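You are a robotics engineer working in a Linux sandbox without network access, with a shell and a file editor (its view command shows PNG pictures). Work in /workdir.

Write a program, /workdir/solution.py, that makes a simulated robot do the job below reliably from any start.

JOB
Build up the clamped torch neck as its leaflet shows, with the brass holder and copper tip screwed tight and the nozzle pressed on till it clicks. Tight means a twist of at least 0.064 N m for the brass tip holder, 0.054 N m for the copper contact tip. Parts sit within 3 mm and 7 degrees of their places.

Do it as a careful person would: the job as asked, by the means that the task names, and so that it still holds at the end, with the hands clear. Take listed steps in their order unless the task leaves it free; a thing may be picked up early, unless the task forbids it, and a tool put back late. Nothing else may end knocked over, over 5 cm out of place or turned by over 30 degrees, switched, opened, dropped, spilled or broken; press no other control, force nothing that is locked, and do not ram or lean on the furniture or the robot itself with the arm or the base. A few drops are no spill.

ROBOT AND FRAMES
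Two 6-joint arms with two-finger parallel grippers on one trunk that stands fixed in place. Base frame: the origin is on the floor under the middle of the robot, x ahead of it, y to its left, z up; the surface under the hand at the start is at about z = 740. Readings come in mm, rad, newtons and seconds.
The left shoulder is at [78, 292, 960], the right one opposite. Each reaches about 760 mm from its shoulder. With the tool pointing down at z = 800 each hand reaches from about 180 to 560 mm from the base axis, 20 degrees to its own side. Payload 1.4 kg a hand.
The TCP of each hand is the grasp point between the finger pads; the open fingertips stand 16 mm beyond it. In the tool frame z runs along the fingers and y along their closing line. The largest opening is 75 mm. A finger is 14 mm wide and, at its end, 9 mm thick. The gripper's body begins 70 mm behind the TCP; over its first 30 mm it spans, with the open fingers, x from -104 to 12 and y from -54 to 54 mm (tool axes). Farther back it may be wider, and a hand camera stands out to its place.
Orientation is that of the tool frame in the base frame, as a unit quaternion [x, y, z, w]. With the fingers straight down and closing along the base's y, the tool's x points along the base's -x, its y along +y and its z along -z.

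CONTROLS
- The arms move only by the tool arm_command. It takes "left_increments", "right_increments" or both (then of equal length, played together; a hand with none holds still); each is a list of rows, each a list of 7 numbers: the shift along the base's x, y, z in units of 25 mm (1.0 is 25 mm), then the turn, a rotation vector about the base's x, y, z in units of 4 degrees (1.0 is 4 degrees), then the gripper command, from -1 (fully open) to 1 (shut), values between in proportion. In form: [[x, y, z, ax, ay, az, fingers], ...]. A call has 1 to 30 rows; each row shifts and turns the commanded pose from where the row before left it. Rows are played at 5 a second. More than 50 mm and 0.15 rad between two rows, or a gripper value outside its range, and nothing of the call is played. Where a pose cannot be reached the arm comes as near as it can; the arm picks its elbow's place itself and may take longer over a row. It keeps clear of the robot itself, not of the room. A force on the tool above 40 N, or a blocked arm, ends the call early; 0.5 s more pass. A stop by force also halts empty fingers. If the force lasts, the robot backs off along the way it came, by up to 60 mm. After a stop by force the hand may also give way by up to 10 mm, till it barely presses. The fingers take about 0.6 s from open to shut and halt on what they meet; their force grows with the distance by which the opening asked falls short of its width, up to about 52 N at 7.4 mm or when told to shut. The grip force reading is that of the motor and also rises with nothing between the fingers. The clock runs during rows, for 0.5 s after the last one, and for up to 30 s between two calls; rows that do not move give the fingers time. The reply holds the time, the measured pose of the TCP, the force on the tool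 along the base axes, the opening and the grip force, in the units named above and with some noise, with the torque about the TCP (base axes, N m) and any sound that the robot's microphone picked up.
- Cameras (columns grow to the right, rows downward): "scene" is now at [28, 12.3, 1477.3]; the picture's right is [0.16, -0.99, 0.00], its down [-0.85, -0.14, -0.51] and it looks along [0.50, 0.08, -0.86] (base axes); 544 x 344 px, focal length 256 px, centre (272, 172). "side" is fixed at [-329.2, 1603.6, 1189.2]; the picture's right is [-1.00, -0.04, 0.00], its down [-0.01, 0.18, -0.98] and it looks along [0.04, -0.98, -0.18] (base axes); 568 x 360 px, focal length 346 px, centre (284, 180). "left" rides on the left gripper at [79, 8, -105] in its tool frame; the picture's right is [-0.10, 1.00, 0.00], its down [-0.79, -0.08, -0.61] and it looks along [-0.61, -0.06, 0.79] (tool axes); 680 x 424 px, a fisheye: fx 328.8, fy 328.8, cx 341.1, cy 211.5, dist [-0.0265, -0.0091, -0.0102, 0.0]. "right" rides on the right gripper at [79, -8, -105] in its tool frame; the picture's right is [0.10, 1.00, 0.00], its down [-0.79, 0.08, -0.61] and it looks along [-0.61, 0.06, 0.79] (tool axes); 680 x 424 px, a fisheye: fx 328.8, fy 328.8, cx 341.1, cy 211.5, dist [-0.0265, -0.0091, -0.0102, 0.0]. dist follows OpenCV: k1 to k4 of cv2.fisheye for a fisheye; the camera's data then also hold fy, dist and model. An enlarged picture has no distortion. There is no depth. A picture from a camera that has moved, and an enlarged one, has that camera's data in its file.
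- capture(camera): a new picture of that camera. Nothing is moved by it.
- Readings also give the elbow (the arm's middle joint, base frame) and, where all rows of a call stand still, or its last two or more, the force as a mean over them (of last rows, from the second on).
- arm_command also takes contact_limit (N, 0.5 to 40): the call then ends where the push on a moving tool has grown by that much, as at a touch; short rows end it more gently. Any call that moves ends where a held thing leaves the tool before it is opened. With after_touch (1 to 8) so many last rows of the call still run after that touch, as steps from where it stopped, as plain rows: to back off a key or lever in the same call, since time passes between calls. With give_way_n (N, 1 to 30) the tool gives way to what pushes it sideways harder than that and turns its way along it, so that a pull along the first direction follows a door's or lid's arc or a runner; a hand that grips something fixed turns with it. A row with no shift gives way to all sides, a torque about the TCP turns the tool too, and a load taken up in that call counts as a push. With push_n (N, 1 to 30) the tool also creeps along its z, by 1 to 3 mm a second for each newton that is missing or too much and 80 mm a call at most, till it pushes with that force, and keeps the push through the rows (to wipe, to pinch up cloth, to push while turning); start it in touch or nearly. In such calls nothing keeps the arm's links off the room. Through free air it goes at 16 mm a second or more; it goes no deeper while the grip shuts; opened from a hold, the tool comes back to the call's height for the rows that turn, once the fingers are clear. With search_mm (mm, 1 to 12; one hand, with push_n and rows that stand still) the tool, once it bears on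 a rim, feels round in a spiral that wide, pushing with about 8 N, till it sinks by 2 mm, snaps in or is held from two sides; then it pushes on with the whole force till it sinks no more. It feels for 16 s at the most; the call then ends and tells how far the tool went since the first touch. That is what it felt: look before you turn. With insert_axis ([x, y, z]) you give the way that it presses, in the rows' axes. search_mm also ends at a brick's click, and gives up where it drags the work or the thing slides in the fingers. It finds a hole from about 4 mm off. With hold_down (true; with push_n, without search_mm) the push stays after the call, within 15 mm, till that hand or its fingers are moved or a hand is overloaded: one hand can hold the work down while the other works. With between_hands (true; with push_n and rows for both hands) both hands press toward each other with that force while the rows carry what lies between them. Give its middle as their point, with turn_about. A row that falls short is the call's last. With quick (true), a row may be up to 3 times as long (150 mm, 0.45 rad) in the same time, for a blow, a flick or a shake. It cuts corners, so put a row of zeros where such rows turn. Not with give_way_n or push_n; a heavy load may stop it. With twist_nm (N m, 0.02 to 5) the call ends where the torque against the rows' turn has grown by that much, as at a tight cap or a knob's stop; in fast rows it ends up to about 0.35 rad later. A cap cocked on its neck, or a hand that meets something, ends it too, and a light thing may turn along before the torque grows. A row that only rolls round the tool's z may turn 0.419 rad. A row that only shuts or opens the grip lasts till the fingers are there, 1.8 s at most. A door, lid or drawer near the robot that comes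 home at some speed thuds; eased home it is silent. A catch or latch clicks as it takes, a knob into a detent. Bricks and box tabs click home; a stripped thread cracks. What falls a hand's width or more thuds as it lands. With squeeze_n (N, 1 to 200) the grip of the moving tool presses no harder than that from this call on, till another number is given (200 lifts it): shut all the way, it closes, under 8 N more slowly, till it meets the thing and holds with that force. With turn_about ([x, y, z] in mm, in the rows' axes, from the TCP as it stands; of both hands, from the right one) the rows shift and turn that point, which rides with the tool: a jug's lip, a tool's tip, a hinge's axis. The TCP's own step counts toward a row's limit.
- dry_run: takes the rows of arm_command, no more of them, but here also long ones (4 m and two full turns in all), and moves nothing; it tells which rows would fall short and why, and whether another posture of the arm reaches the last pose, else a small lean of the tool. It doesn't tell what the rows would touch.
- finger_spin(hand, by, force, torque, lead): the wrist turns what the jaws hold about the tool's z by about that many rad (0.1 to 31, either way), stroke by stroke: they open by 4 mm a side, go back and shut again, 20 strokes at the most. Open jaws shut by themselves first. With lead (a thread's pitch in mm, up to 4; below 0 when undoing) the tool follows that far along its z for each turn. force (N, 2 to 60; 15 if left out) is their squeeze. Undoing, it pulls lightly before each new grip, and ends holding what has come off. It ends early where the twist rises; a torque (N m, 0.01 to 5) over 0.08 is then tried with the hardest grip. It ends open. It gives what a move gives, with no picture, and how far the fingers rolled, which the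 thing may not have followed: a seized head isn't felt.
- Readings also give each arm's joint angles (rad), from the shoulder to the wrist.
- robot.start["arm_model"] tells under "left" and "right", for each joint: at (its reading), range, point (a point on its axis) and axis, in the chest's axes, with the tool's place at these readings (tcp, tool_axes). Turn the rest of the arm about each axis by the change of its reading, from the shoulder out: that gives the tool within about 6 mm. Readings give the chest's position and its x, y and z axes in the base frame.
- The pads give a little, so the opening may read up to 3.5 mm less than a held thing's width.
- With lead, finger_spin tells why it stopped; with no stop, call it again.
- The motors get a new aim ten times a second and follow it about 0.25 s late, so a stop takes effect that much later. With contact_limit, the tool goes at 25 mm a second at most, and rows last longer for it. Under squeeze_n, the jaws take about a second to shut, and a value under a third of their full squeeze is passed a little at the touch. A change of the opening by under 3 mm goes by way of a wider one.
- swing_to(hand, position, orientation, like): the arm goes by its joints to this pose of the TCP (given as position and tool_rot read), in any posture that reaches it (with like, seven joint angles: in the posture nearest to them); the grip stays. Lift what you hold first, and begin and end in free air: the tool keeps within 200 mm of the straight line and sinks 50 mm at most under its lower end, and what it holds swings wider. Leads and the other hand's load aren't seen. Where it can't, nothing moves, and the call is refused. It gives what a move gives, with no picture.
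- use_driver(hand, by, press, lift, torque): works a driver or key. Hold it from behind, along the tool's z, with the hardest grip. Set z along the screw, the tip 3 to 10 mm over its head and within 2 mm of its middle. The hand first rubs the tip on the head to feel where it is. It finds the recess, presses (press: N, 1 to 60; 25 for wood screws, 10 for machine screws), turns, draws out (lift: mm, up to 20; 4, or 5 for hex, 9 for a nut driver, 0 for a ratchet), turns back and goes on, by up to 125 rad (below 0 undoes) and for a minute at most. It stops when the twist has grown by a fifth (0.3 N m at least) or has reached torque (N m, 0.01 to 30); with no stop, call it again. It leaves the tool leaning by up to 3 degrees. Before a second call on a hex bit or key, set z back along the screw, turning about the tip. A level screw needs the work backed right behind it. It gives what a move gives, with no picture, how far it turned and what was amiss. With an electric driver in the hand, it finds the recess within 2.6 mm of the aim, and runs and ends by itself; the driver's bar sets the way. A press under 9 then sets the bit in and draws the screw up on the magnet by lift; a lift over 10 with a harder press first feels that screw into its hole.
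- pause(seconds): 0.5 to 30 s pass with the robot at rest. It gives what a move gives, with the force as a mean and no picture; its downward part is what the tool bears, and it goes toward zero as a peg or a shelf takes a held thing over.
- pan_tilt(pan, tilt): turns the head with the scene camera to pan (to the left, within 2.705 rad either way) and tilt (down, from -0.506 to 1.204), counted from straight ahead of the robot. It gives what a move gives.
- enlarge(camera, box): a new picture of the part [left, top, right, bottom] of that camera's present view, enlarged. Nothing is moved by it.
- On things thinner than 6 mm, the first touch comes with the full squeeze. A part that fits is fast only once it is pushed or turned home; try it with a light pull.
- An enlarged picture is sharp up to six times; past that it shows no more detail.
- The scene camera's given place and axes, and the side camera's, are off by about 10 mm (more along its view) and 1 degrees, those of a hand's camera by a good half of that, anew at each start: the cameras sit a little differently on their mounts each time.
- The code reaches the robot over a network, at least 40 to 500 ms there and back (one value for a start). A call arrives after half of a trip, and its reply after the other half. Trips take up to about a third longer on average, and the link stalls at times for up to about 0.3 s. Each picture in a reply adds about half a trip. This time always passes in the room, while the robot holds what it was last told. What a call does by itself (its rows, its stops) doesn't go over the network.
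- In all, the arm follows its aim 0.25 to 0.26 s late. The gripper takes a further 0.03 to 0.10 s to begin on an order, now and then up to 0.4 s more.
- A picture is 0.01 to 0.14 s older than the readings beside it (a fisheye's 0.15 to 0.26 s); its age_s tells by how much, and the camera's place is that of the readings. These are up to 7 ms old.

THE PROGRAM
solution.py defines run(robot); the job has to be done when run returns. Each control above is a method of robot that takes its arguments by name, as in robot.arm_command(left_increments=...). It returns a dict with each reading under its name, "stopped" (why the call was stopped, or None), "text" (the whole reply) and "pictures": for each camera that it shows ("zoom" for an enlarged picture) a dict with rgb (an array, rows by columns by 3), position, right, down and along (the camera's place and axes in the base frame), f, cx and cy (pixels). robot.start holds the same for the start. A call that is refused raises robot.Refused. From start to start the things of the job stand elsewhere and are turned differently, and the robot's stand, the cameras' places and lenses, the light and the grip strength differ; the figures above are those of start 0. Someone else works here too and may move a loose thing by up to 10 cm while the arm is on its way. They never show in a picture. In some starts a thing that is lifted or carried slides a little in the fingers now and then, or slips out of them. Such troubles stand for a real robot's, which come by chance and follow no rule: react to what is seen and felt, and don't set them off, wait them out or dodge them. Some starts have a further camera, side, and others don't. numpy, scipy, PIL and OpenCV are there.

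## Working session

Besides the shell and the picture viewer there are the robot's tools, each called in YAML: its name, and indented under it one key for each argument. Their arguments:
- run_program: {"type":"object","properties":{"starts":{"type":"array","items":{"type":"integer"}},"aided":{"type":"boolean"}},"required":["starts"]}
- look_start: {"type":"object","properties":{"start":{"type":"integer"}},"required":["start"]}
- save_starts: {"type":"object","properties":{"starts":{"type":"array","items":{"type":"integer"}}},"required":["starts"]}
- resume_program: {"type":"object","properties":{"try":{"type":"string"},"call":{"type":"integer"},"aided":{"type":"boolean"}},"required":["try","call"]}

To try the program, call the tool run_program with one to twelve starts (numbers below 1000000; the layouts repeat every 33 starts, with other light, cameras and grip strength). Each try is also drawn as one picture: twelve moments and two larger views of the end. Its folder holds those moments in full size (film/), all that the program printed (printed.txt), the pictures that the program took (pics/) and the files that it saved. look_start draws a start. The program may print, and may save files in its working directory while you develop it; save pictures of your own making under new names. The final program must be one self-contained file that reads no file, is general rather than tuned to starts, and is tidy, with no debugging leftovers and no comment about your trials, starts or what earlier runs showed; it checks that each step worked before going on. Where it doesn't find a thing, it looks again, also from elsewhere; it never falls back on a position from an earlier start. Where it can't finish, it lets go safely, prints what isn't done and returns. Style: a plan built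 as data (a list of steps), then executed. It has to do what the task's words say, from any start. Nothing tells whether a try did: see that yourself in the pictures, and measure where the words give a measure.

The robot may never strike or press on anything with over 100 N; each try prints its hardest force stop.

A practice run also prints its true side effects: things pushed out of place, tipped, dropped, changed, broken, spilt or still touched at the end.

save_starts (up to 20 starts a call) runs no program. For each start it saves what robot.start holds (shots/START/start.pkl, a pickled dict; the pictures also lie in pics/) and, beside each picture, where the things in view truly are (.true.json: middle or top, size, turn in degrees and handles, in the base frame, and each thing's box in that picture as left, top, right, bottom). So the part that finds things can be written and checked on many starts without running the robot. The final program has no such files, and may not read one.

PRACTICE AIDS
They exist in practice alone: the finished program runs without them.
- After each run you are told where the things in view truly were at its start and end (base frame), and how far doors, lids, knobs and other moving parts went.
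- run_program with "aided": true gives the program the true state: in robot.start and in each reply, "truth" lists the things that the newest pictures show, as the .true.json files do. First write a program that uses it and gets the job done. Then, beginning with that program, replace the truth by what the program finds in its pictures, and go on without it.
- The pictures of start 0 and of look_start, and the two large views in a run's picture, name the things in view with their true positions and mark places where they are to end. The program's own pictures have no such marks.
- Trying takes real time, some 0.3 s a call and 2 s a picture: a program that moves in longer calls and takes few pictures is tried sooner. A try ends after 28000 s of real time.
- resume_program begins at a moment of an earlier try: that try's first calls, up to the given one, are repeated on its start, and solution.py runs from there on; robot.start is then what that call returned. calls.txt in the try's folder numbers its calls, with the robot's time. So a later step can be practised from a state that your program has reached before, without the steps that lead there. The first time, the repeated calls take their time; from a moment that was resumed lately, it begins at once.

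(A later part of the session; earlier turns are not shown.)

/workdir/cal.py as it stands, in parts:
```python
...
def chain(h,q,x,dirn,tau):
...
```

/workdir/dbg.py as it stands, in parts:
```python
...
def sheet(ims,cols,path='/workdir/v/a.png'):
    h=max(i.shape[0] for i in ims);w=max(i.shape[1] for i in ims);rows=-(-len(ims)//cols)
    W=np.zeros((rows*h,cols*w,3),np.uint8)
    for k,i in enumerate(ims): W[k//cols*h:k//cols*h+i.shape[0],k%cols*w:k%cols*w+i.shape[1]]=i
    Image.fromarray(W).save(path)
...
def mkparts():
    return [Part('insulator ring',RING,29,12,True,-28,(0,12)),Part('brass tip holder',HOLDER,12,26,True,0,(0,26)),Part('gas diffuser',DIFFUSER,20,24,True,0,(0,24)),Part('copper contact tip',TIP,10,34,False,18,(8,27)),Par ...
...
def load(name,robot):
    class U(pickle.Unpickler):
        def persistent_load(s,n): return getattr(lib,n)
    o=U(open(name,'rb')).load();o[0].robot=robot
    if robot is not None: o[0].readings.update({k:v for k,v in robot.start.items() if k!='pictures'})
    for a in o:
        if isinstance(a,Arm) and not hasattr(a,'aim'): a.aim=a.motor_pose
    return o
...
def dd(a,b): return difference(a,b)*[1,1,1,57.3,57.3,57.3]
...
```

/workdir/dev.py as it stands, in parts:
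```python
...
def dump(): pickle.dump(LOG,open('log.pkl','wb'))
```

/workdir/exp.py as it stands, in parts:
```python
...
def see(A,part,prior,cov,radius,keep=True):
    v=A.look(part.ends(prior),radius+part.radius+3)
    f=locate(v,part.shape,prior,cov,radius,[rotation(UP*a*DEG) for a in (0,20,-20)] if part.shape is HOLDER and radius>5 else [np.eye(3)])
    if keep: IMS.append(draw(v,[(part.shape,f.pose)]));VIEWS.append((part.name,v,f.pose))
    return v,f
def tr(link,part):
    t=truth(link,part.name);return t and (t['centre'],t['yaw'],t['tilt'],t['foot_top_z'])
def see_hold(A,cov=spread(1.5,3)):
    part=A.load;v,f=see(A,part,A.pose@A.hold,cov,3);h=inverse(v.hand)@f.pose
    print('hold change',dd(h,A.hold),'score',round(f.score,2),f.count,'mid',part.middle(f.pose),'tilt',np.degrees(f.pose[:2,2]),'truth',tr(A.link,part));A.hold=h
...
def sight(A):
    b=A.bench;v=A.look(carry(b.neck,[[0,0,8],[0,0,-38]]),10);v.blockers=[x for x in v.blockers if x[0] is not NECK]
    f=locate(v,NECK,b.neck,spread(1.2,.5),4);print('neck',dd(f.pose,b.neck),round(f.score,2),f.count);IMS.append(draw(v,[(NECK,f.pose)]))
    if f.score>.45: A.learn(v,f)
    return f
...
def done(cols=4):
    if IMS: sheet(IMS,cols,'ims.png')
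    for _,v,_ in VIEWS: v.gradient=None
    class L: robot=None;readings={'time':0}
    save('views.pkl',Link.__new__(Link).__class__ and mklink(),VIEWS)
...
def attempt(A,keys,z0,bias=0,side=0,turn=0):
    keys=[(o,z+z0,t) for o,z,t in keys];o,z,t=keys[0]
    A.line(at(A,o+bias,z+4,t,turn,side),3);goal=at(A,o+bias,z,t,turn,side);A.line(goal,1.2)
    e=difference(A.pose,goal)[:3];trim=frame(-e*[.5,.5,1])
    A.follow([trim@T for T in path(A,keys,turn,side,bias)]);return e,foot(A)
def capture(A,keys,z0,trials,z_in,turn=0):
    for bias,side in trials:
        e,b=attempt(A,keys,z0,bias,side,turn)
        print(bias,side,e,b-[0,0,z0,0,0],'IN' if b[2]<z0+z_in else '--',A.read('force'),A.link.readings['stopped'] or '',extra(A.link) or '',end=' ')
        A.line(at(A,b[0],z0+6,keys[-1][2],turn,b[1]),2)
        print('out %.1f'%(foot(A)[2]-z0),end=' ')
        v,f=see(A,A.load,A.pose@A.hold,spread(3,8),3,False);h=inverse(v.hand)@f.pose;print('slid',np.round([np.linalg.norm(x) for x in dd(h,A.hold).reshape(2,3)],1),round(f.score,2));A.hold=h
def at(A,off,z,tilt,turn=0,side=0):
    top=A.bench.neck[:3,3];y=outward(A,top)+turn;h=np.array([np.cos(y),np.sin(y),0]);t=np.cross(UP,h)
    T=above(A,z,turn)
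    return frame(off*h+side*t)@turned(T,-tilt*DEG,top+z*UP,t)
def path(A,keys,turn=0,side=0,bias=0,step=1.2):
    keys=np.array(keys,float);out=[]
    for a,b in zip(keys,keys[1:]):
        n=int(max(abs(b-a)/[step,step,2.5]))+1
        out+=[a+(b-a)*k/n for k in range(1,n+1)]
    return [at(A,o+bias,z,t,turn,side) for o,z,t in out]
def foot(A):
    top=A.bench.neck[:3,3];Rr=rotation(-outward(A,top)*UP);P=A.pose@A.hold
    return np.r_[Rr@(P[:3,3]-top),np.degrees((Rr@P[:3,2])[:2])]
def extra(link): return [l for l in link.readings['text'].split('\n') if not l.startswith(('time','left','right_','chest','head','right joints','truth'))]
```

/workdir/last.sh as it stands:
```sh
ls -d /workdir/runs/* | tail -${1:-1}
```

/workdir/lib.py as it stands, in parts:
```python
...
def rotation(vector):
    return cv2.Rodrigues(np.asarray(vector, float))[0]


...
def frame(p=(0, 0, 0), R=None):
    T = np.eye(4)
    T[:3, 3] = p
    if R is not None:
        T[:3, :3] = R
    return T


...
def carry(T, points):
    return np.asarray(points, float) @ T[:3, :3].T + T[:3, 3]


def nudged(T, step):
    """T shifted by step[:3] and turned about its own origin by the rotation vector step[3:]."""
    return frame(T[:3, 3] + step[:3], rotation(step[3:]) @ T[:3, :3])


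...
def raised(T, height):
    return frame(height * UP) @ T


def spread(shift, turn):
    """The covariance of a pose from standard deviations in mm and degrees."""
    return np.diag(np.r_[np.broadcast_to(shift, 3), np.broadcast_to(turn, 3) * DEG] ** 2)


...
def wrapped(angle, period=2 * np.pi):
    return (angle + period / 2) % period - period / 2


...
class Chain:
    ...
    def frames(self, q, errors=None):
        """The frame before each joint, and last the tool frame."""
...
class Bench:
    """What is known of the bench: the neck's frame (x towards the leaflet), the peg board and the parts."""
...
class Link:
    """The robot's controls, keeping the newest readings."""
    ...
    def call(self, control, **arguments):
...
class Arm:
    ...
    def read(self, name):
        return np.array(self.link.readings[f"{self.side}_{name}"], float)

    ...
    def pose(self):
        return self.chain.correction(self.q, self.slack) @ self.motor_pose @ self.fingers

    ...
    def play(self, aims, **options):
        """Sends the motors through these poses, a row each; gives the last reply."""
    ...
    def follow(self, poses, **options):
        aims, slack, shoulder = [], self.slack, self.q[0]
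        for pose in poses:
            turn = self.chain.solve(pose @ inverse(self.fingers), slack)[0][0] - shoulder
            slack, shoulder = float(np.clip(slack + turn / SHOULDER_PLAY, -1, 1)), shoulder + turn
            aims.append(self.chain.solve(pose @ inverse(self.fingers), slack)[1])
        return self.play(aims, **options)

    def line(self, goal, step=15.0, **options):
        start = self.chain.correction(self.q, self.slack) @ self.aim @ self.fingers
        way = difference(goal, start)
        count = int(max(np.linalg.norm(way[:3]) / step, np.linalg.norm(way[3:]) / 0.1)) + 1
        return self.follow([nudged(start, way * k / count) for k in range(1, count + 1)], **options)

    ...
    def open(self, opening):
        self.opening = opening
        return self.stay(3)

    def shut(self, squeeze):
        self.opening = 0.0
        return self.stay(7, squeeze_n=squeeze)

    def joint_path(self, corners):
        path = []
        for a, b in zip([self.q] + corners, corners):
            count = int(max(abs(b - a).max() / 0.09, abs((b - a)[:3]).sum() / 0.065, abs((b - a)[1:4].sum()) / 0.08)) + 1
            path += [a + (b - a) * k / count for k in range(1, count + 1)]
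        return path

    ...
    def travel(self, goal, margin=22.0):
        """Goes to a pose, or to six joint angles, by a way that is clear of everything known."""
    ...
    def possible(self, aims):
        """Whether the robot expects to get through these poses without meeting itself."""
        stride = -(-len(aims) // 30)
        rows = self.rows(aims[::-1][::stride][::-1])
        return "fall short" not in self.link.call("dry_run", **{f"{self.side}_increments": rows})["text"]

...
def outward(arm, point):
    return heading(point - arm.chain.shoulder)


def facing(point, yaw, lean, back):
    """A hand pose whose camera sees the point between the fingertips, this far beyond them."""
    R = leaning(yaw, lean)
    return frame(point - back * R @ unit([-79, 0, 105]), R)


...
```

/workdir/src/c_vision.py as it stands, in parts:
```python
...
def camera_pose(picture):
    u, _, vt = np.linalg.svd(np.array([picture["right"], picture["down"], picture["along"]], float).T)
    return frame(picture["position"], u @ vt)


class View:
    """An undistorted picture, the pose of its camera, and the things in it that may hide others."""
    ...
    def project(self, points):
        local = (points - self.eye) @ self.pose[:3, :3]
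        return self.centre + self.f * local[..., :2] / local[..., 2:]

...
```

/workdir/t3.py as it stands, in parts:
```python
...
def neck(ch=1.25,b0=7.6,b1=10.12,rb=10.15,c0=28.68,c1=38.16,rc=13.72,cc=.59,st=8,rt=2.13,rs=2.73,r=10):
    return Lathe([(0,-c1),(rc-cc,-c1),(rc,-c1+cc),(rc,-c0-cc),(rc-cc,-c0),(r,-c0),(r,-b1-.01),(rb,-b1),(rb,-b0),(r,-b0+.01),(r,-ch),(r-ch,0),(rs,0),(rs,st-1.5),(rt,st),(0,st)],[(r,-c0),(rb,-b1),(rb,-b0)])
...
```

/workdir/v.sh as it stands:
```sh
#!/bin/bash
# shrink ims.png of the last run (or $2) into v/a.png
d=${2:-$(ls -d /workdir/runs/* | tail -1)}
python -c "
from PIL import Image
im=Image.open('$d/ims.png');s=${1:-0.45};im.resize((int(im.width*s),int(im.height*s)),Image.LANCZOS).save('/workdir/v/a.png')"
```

View /workdir/v/a.png

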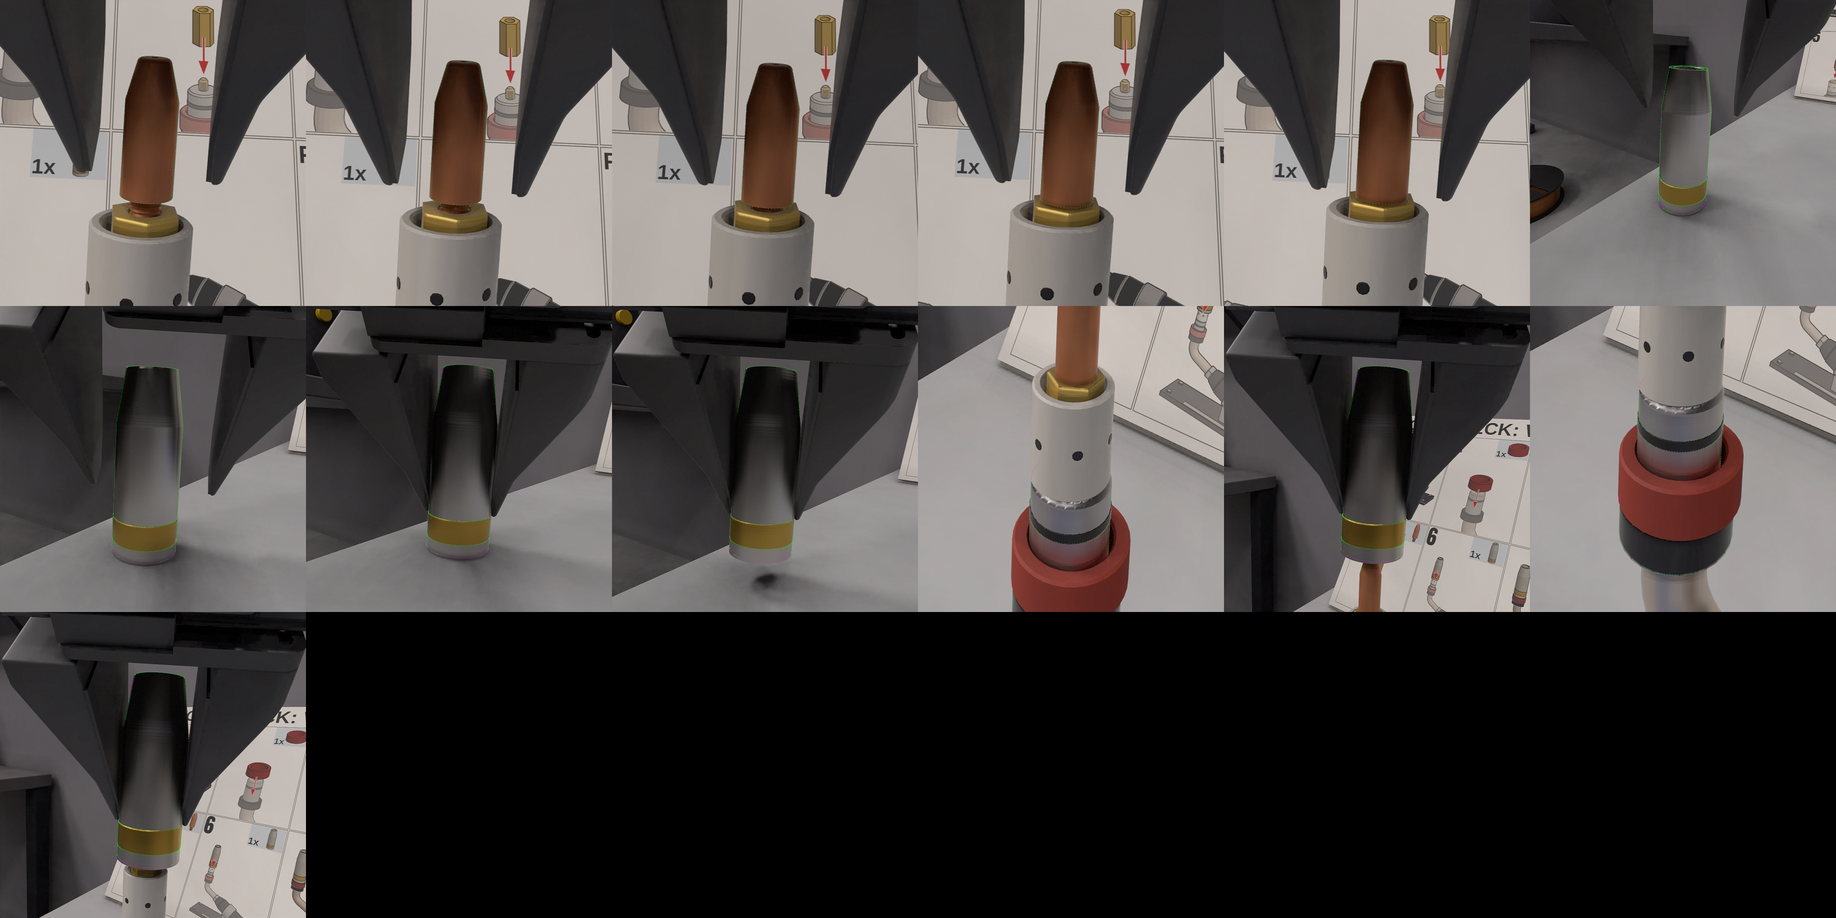

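```bash
cd /workdir
tail -2 runs/025_start0/calls.txt; grep -n "dry_run" runs/025_start0/calls.txt | tail -2;  sed -n 446,450p runs/025_start0/calls.txt
cat > solution.py <<'EOF'
import sys; sys.path.insert(0,'/workdir')
from exp import *
def run(robot):
  try:
    link,bench,A,B=load('/workdir/runs/025_start0/s6.pkl',robot)
    ring,holder,diff,tip,noz=bench.parts
    A.aim=nudged(A.aim,np.r_[0,0,-3.,0,0,0])
    keys=[(-2.5,4,10),(-2.5,-1.2,10),(-.5,-2.5,10),(1.5,-3.5,9),(1,-6.5,4),(.3,-9,1)]
    capture(A,keys,24,[(0,0),(2,0),(-2,0),(0,1.5),(0,-1.5),(3.5,0)],-5)
    for k in range(3):
        e,b=attempt(A,keys+[(0,-13,0)],24);print(b)
        if b[2]<16: break
    else: return
    for z in [6,3,0,-3]+list(range(-6,-44,-2)):
        A.line(at(A,0,z,0),1);print(z,foot(A),A.read('force'),link.readings['stopped'] or '',extra(link) or '')
        if extra(link) or link.readings['stopped'] or A.read('force')[2]>25: break
    see_hold(A)
    A.line(at(A,0,-16,0),3);print(foot(A),A.read('force'))
    A.open(45);noz.pose=raised(bench.neck,-16);noz.mounted=True;A.load=None
    A.line(A.pose@frame([0,0,-35]))
    for turn in (0,40,-40):
        A.travel(facing(bench.neck[:3,3]+10*UP,outward(A,bench.neck[:3,3])+turn*DEG,45*DEG,50))
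        v,f=see(A,noz,noz.pose,spread(1.5,2),3);print('noz',dd(f.pose,noz.pose),f.score,tr(link,noz));sight(A)
  finally: done(4)
EOF
```

```text
468 802.4 s enlarge
469 803.2 s enlarge
449:449 773.1 s dry_run
463:463 793.1 s dry_run
446 767.0 s enlarge
447 771.0 s arm_command
448 772.3 s arm_command
449 773.1 s dry_run
450 779.0 s arm_command
```

resume_program:
  try: "runs/025_start0"
  call: 469
  aided: true

```text
start 0: the program ran to its end; ended at 907 s after 63 calls; force stops 0; side effects: none; picture: runs/026_start0/film.png
truly, at the start (base frame, mm): insulator ring middle [408.0, 93.0, 746.0], turned -136.0 degrees; gas diffuser middle [459.0, 75.0, 752.0], turned -45.0 degrees; brass tip holder middle [443.0, -22.0, 765.0], turned -133.0 degrees; copper contact tip middle [357.0, -93.0, 757.0], turned 73.0 degrees; conical nozzle middle [393.0, 172.0, 778.0], turned 147.0 degrees; yellow control lead middle [407.0, -370.0, 745.0]; blue peg board middle [421.0, -129.0, 753.0], turned -94.0 degrees; yellow plug middle [523.0, -340.0, 749.0], turned -90.0 degrees; black power lead middle [408.0, -505.0, 746.0]; yellow plug middle [523.0, -400.0, 749.0], turned -90.0 degrees; black plug middle [523.0, -475.0, 751.0], turned -90.0 degrees; black plug middle [523.0, -535.0, 751.0], turned -90.0 degrees
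truly, at the end (base frame, mm): insulator ring middle [556.0, -25.0, 861.0], turned -101.0 degrees; conical nozzle middle [556.0, -25.0, 905.0], turned 156.0 degrees; blue peg board middle [421.0, -129.0, 753.0], turned -94.0 degrees; leaflet middle [849.0, -36.0, 873.0], turned -92.0 degrees; yellow plug middle [523.0, -340.0, 749.0], turned -90.0 degrees; yellow control lead middle [407.0, -370.0, 745.0]; yellow plug middle [523.0, -400.0, 749.0], turned -90.0 degrees
0 0 [-0.47  0.77 -0.49] [-0.53  1.46 -9.67 -0.1  -0.93] IN [-2.2 -0.8 -0.3]   out 2.3 slid [0.7 0.5] 0.84
2 0 [-0.79 -0.12 -2.9 ] [ 1.98  2.   -8.3   0.12 -1.22] IN [-1.8 -1.8 -0.8]   out 1.0 slid [0.  0.1] 0.84
-2 0 [1.44 1.72 1.01] [-1.48  1.17 -9.75 -0.67 -1.14] IN [-3.  -1.8 -2. ]   out 2.2 slid [0.1 0.1] 0.82
0 1.5 [ 0.97 -0.54 -1.2 ] [-1.01  3.3  -8.79 -0.05 -1.13] IN [-3.3 -0.6 -1.7]   out 2.5 slid [0. 0.] 0.85
0 -1.5 [ 0.14  2.1  -0.09] [-0.5  -0.62 -8.97 -0.2  -1.26] IN [-3.4 -0.6 -0.6]   out 2.8 slid [0.  0.1] 0.83
3.5 0 [-0.66 -0.88 -3.03] [ 2.06  2.16 -9.13  0.52 -1.11] IN [-3.  -2.2 -1. ]   out 0.8 slid [0. 0.] 0.82
[-1.17  1.25 10.61  0.9  -1.08]
6 [-1.09 -0.6   4.87  1.12 -1.17] [0.1 0.6 0.4]  
3 [-0.97  1.25  0.83  1.   -1.1 ] [ 1.6  1.3 -0.7]  
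0 [-0.67 -0.15 -1.29  0.88 -1.11] [0.  1.4 1. ]  
-3 [ 0.17  1.67 -3.76  0.7  -1.24] [0.5 0.3 0.3]  
-6 [ 0.27  0.41 -5.16  0.76 -1.19] [-1.5  0.2  1.7]  
-8 [ 0.02  1.66 -6.81  0.77 -1.16] [-4.4 -2.2  2.1]  
-10 [ 0.4   0.91 -8.23  0.59 -1.25] [-1.9 -0.3  3.4]  
-12 [ 0.27  0.98 -9.89  0.77 -1.14] [0.  0.8 4.4]  
-14 [  0.53   1.41 -10.85   0.59  -1.26] [-3.5 -1.7  5.5]  
-16 [  0.14   1.25 -11.64   0.48  -1.23] [-3.5 -1.5  7. ]  
-18 [  0.08   1.06 -12.62   0.48  -1.23] [-3.5 -0.8  9.6]  
-20 [  0.09   1.13 -13.4    0.48  -1.23] [-4.9 -2.9 11.2]  
-22 [  0.15   1.79 -14.09   0.35  -1.15] [-6.3 -3.8 12.5]  
-24 [  0.13   1.35 -17.31   0.48  -1.23] [-4.9 -2.2  9.5]  ['heard: snap']
hold change [ 0.03  0.01 -0.03 -0.01  0.03  0.02] score 0.95 314 mid [557.04 -23.04 904.66] tilt [ 1.02 -0.88] truth ([556.0, -26.0, 906.0], 156.0, 1, [867.0, 944.0])
[  0.22   1.13 -15.75   0.62  -1.28] [-5.8 -2.6 -0.7]
noz [-1.06  3.34  1.19  0.73  1.44  0.  ] 0.8170779948777113 ([556.0, -25.0, 905.0], 156.0, 1, [867.0, 944.0])
neck [-1.5   2.77  0.75  0.11  0.14 -0.  ] 0.72 97
noz [ 0.39 -0.09  1.75  1.05  0.73  0.  ] 0.7752245674477442 ([556.0, -25.0, 905.0], 156.0, 1, [867.0, 944.0])
neck [ 0.7   0.67  0.56  0.01 -0.07 -0.  ] 0.89 84
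noz [-0.39 -0.69  0.85  1.15  1.15  0.  ] 0.8325289079617715 ([556.0, -25.0, 905.0], 156.0, 1, [867.0, 944.0])
neck [-0.81 -0.69  0.11 -0.01  0.23  0.  ] 0.78 91
SAVED views.pkl time 0
```

```bash
cd /workdir; d=$(./last.sh); head -9 $d/printed.txt | cut -c1-200; ./v.sh 0.5
```

```text
0 0 [-0.47  0.77 -0.49] [-0.53  1.46 -9.67 -0.1  -0.93] IN [-2.2 -0.8 -0.3]   out 2.3 slid [0.7 0.5] 0.84
2 0 [-0.79 -0.12 -2.9 ] [ 1.98  2.   -8.3   0.12 -1.22] IN [-1.8 -1.8 -0.8]   out 1.0 slid [0.  0.1] 0.84
-2 0 [1.44 1.72 1.01] [-1.48  1.17 -9.75 -0.67 -1.14] IN [-3.  -1.8 -2. ]   out 2.2 slid [0.1 0.1] 0.82
0 1.5 [ 0.97 -0.54 -1.2 ] [-1.01  3.3  -8.79 -0.05 -1.13] IN [-3.3 -0.6 -1.7]   out 2.5 slid [0. 0.] 0.85
0 -1.5 [ 0.14  2.1  -0.09] [-0.5  -0.62 -8.97 -0.2  -1.26] IN [-3.4 -0.6 -0.6]   out 2.8 slid [0.  0.1] 0.83
3.5 0 [-0.66 -0.88 -3.03] [ 2.06  2.16 -9.13  0.52 -1.11] IN [-3.  -2.2 -1. ]   out 0.8 slid [0. 0.] 0.82
[-1.17  1.25 10.61  0.9  -1.08]
6 [-1.09 -0.6   4.87  1.12 -1.17] [0.1 0.6 0.4]  
3 [-0.97  1.25  0.83  1.   -1.1 ] [ 1.6  1.3 -0.7]  
```

View /workdir/v/a.png

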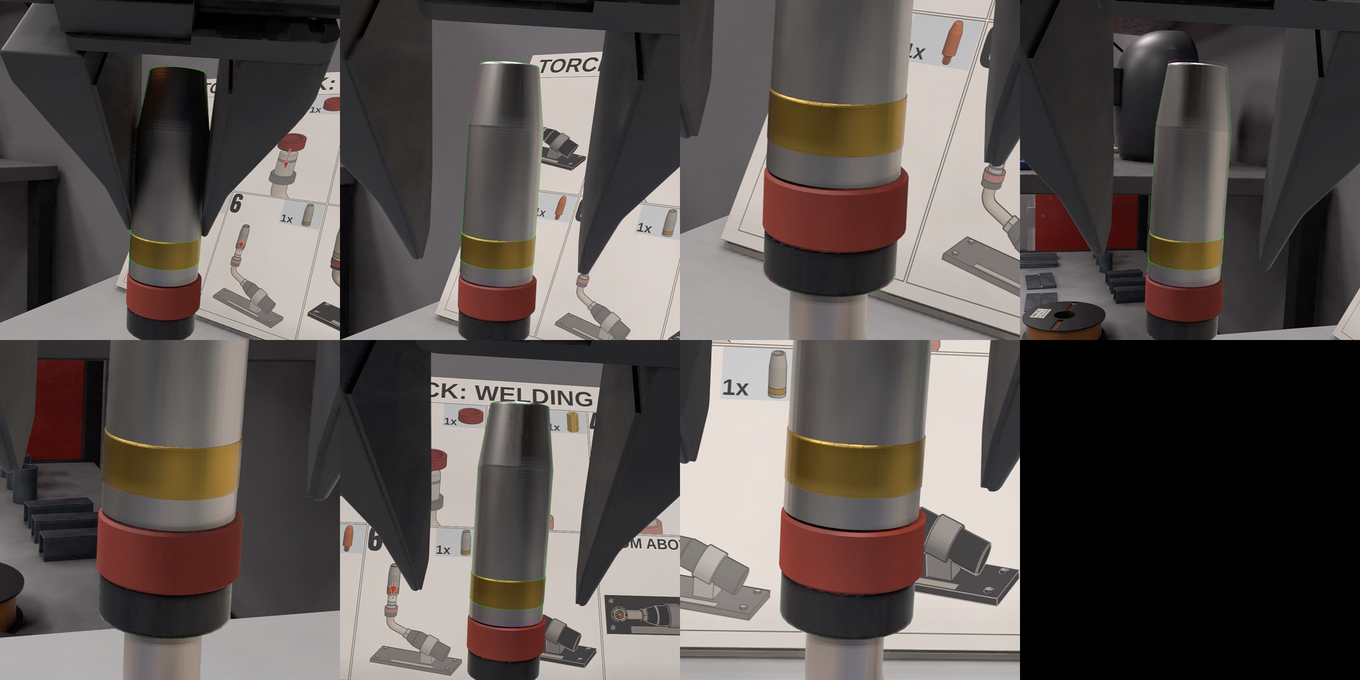

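```bash
cd /workdir
cat > solution.py <<'EOF'
import sys; sys.path.insert(0,'/workdir')
from exp import *
def run(robot):
    link,bench,A,B=load('/workdir/runs/024_start0/s5.pkl',robot)
    A.aim=A.motor_pose;A.opening=22;res={0:[],1:[]}
    for k in range(8):
        A.follow([at(A,0,18.5,0,a*DEG) for a in np.linspace(-40 if k==0 else -30,35,14)[1:]])
        if k%2: A.shut(60)
        for a in np.linspace(35,-30,9)[1:]:
            A.follow([at(A,0,18.5,0,(a+d)*DEG) for d in (4,0)]);res[k%2].append(A.read('wrist_torque')[2])
        A.open(22)
    for k in res: print(k,np.mean(res[k]),np.std(res[k])/np.sqrt(len(res[k])),np.array(res[k]))
EOF
```

```text
(no output)
```

resume_program:
  try: "runs/025_start0"
  call: 446
  aided: true

```text
start 0: the program ran to its end; ended at 883 s after 84 calls; force stops 0; side effects: none; picture: runs/027_start0/film.png
truly, at the start (base frame, mm): insulator ring middle [408.0, 93.0, 746.0], turned -136.0 degrees; gas diffuser middle [459.0, 75.0, 752.0], turned -45.0 degrees; brass tip holder middle [443.0, -22.0, 765.0], turned -133.0 degrees; copper contact tip middle [357.0, -93.0, 757.0], turned 73.0 degrees; conical nozzle middle [393.0, 172.0, 778.0], turned 147.0 degrees; yellow control lead middle [407.0, -370.0, 745.0]; blue peg board middle [421.0, -129.0, 753.0], turned -94.0 degrees; yellow plug middle [523.0, -340.0, 749.0], turned -90.0 degrees; black power lead middle [408.0, -505.0, 746.0]; yellow plug middle [523.0, -400.0, 749.0], turned -90.0 degrees; black plug middle [523.0, -475.0, 751.0], turned -90.0 degrees; black plug middle [523.0, -535.0, 751.0], turned -90.0 degrees
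truly, at the end (base frame, mm): insulator ring middle [556.0, -25.0, 861.0], turned -101.0 degrees; gas diffuser middle [556.0, -24.0, 895.0], turned -17.0 degrees; brass tip holder middle [556.0, -25.0, 896.0], turned -31.0 degrees; copper contact tip middle [556.0, -25.0, 918.0], turned 29.0 degrees; conical nozzle middle [393.0, 172.0, 778.0], turned 147.0 degrees; blue peg board middle [421.0, -129.0, 753.0], turned -94.0 degrees; leaflet middle [849.0, -36.0, 873.0], turned -92.0 degrees; yellow plug middle [523.0, -340.0, 749.0], turned -90.0 degrees; yellow control lead middle [407.0, -370.0, 745.0]
0 0.0384375 0.004843434969594151 [ 0.05  0.06 -0.01  0.04  0.06  0.02  0.05  0.07  0.04  0.03  0.05  0.04  0.01  0.05  0.06 -0.01  0.06  0.05  0.02  0.03 -0.01  0.08  0.02 -0.01 -0.01  0.08  0.03  0.08
  0.04  0.06  0.03  0.07]
1 0.1365625 0.010304062599513237 [0.13 0.03 0.12 0.04 0.16 0.17 0.03 0.19 0.14 0.07 0.17 0.11 0.16 0.18 0.05 0.21 0.2  0.18 0.16 0.22 0.18 0.21 0.02 0.14 0.12 0.14 0.17 0.2  0.13 0.17 0.04 0.13]
```

```bash
cd /workdir
python - <<'EOF'
from dbg import *
ims=[]
for k in range(20):
    f=glob.glob(f'shots/{k}/pics/*scene.png')[0];im=np.asarray(Image.open(f).convert('RGB'))[:270,50:500].copy()
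    cv2.putText(im,str(k),(4,262),0,0.7,(255,255,0),2);ims.append(im)
sheet(ims,5)
EOF
```

```text
(no output)
```

View /workdir/v/a.png

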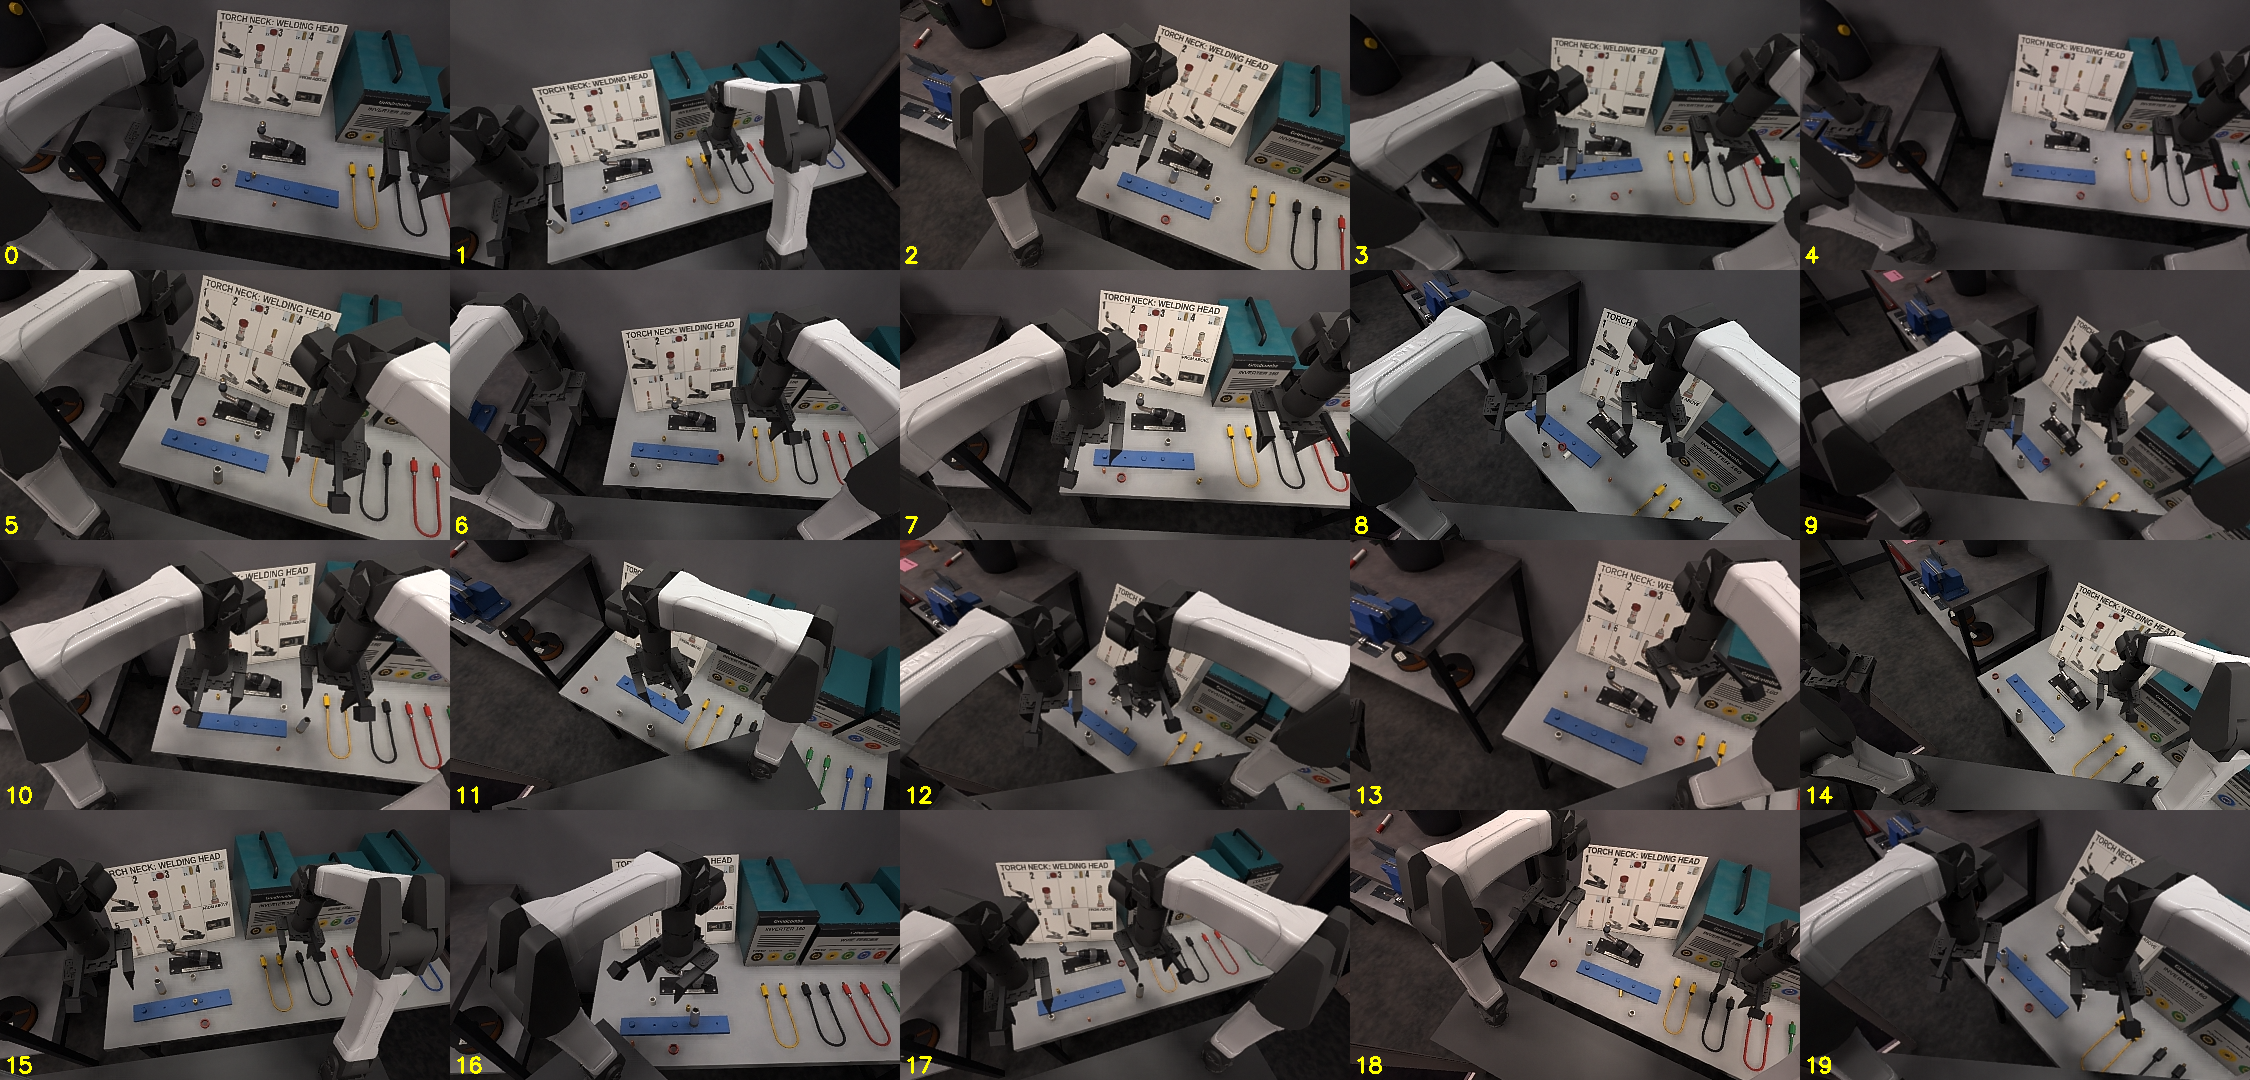

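```bash
cd /workdir
cat > solution.py <<'EOF'
import sys; sys.path.insert(0,'/workdir')
from exp import *
def run(robot):
    link=Link(robot);bench=Bench(mkparts());T={t['name']:t for t in robot.start['truth']}
    for side in ('left','right'):
        A=Arm(link,side,bench)
        aims=[A.chain.frames(q)[6] for q in A.joint_path([np.r_[A.q[0],PARKED[1:]],PARKED])]
        print(side,A.q,A.possible(aims),A.play(aims)['stopped'],A.q-PARKED)
    link.call('pan_tilt',pan=0,tilt=1.0)
    r=link.call('capture',camera='scene');p=r['pictures']['scene'];T.update({t['name']:t for t in r['truth']})
    v=View(p,camera_pose(p));b=T['blue peg board'];B=frame([*b['centre'][:2],750],rotation(UP*wrapped(b['yaw']*DEG+np.pi/2,np.pi)))
    pics=[p]
    for x in (-40,170):
        for y in (-210,20,250):
            c=np.clip(v.project(carry(B,[x,y,0])),46,[498,298]).astype(int)
            r=link.call('enlarge',camera='scene',box=[int(n) for n in(*(c-45),*(c+46))]);pics.append(r['pictures']['zoom']);T.update({t['name']:t for t in r['truth']})
    print([q['rgb'].shape for q in pics[:2]],pics[1]['f'])
    pickle.dump((pics,T),open('survey.pkl','wb'))
EOF
```

```text
(no output)
```

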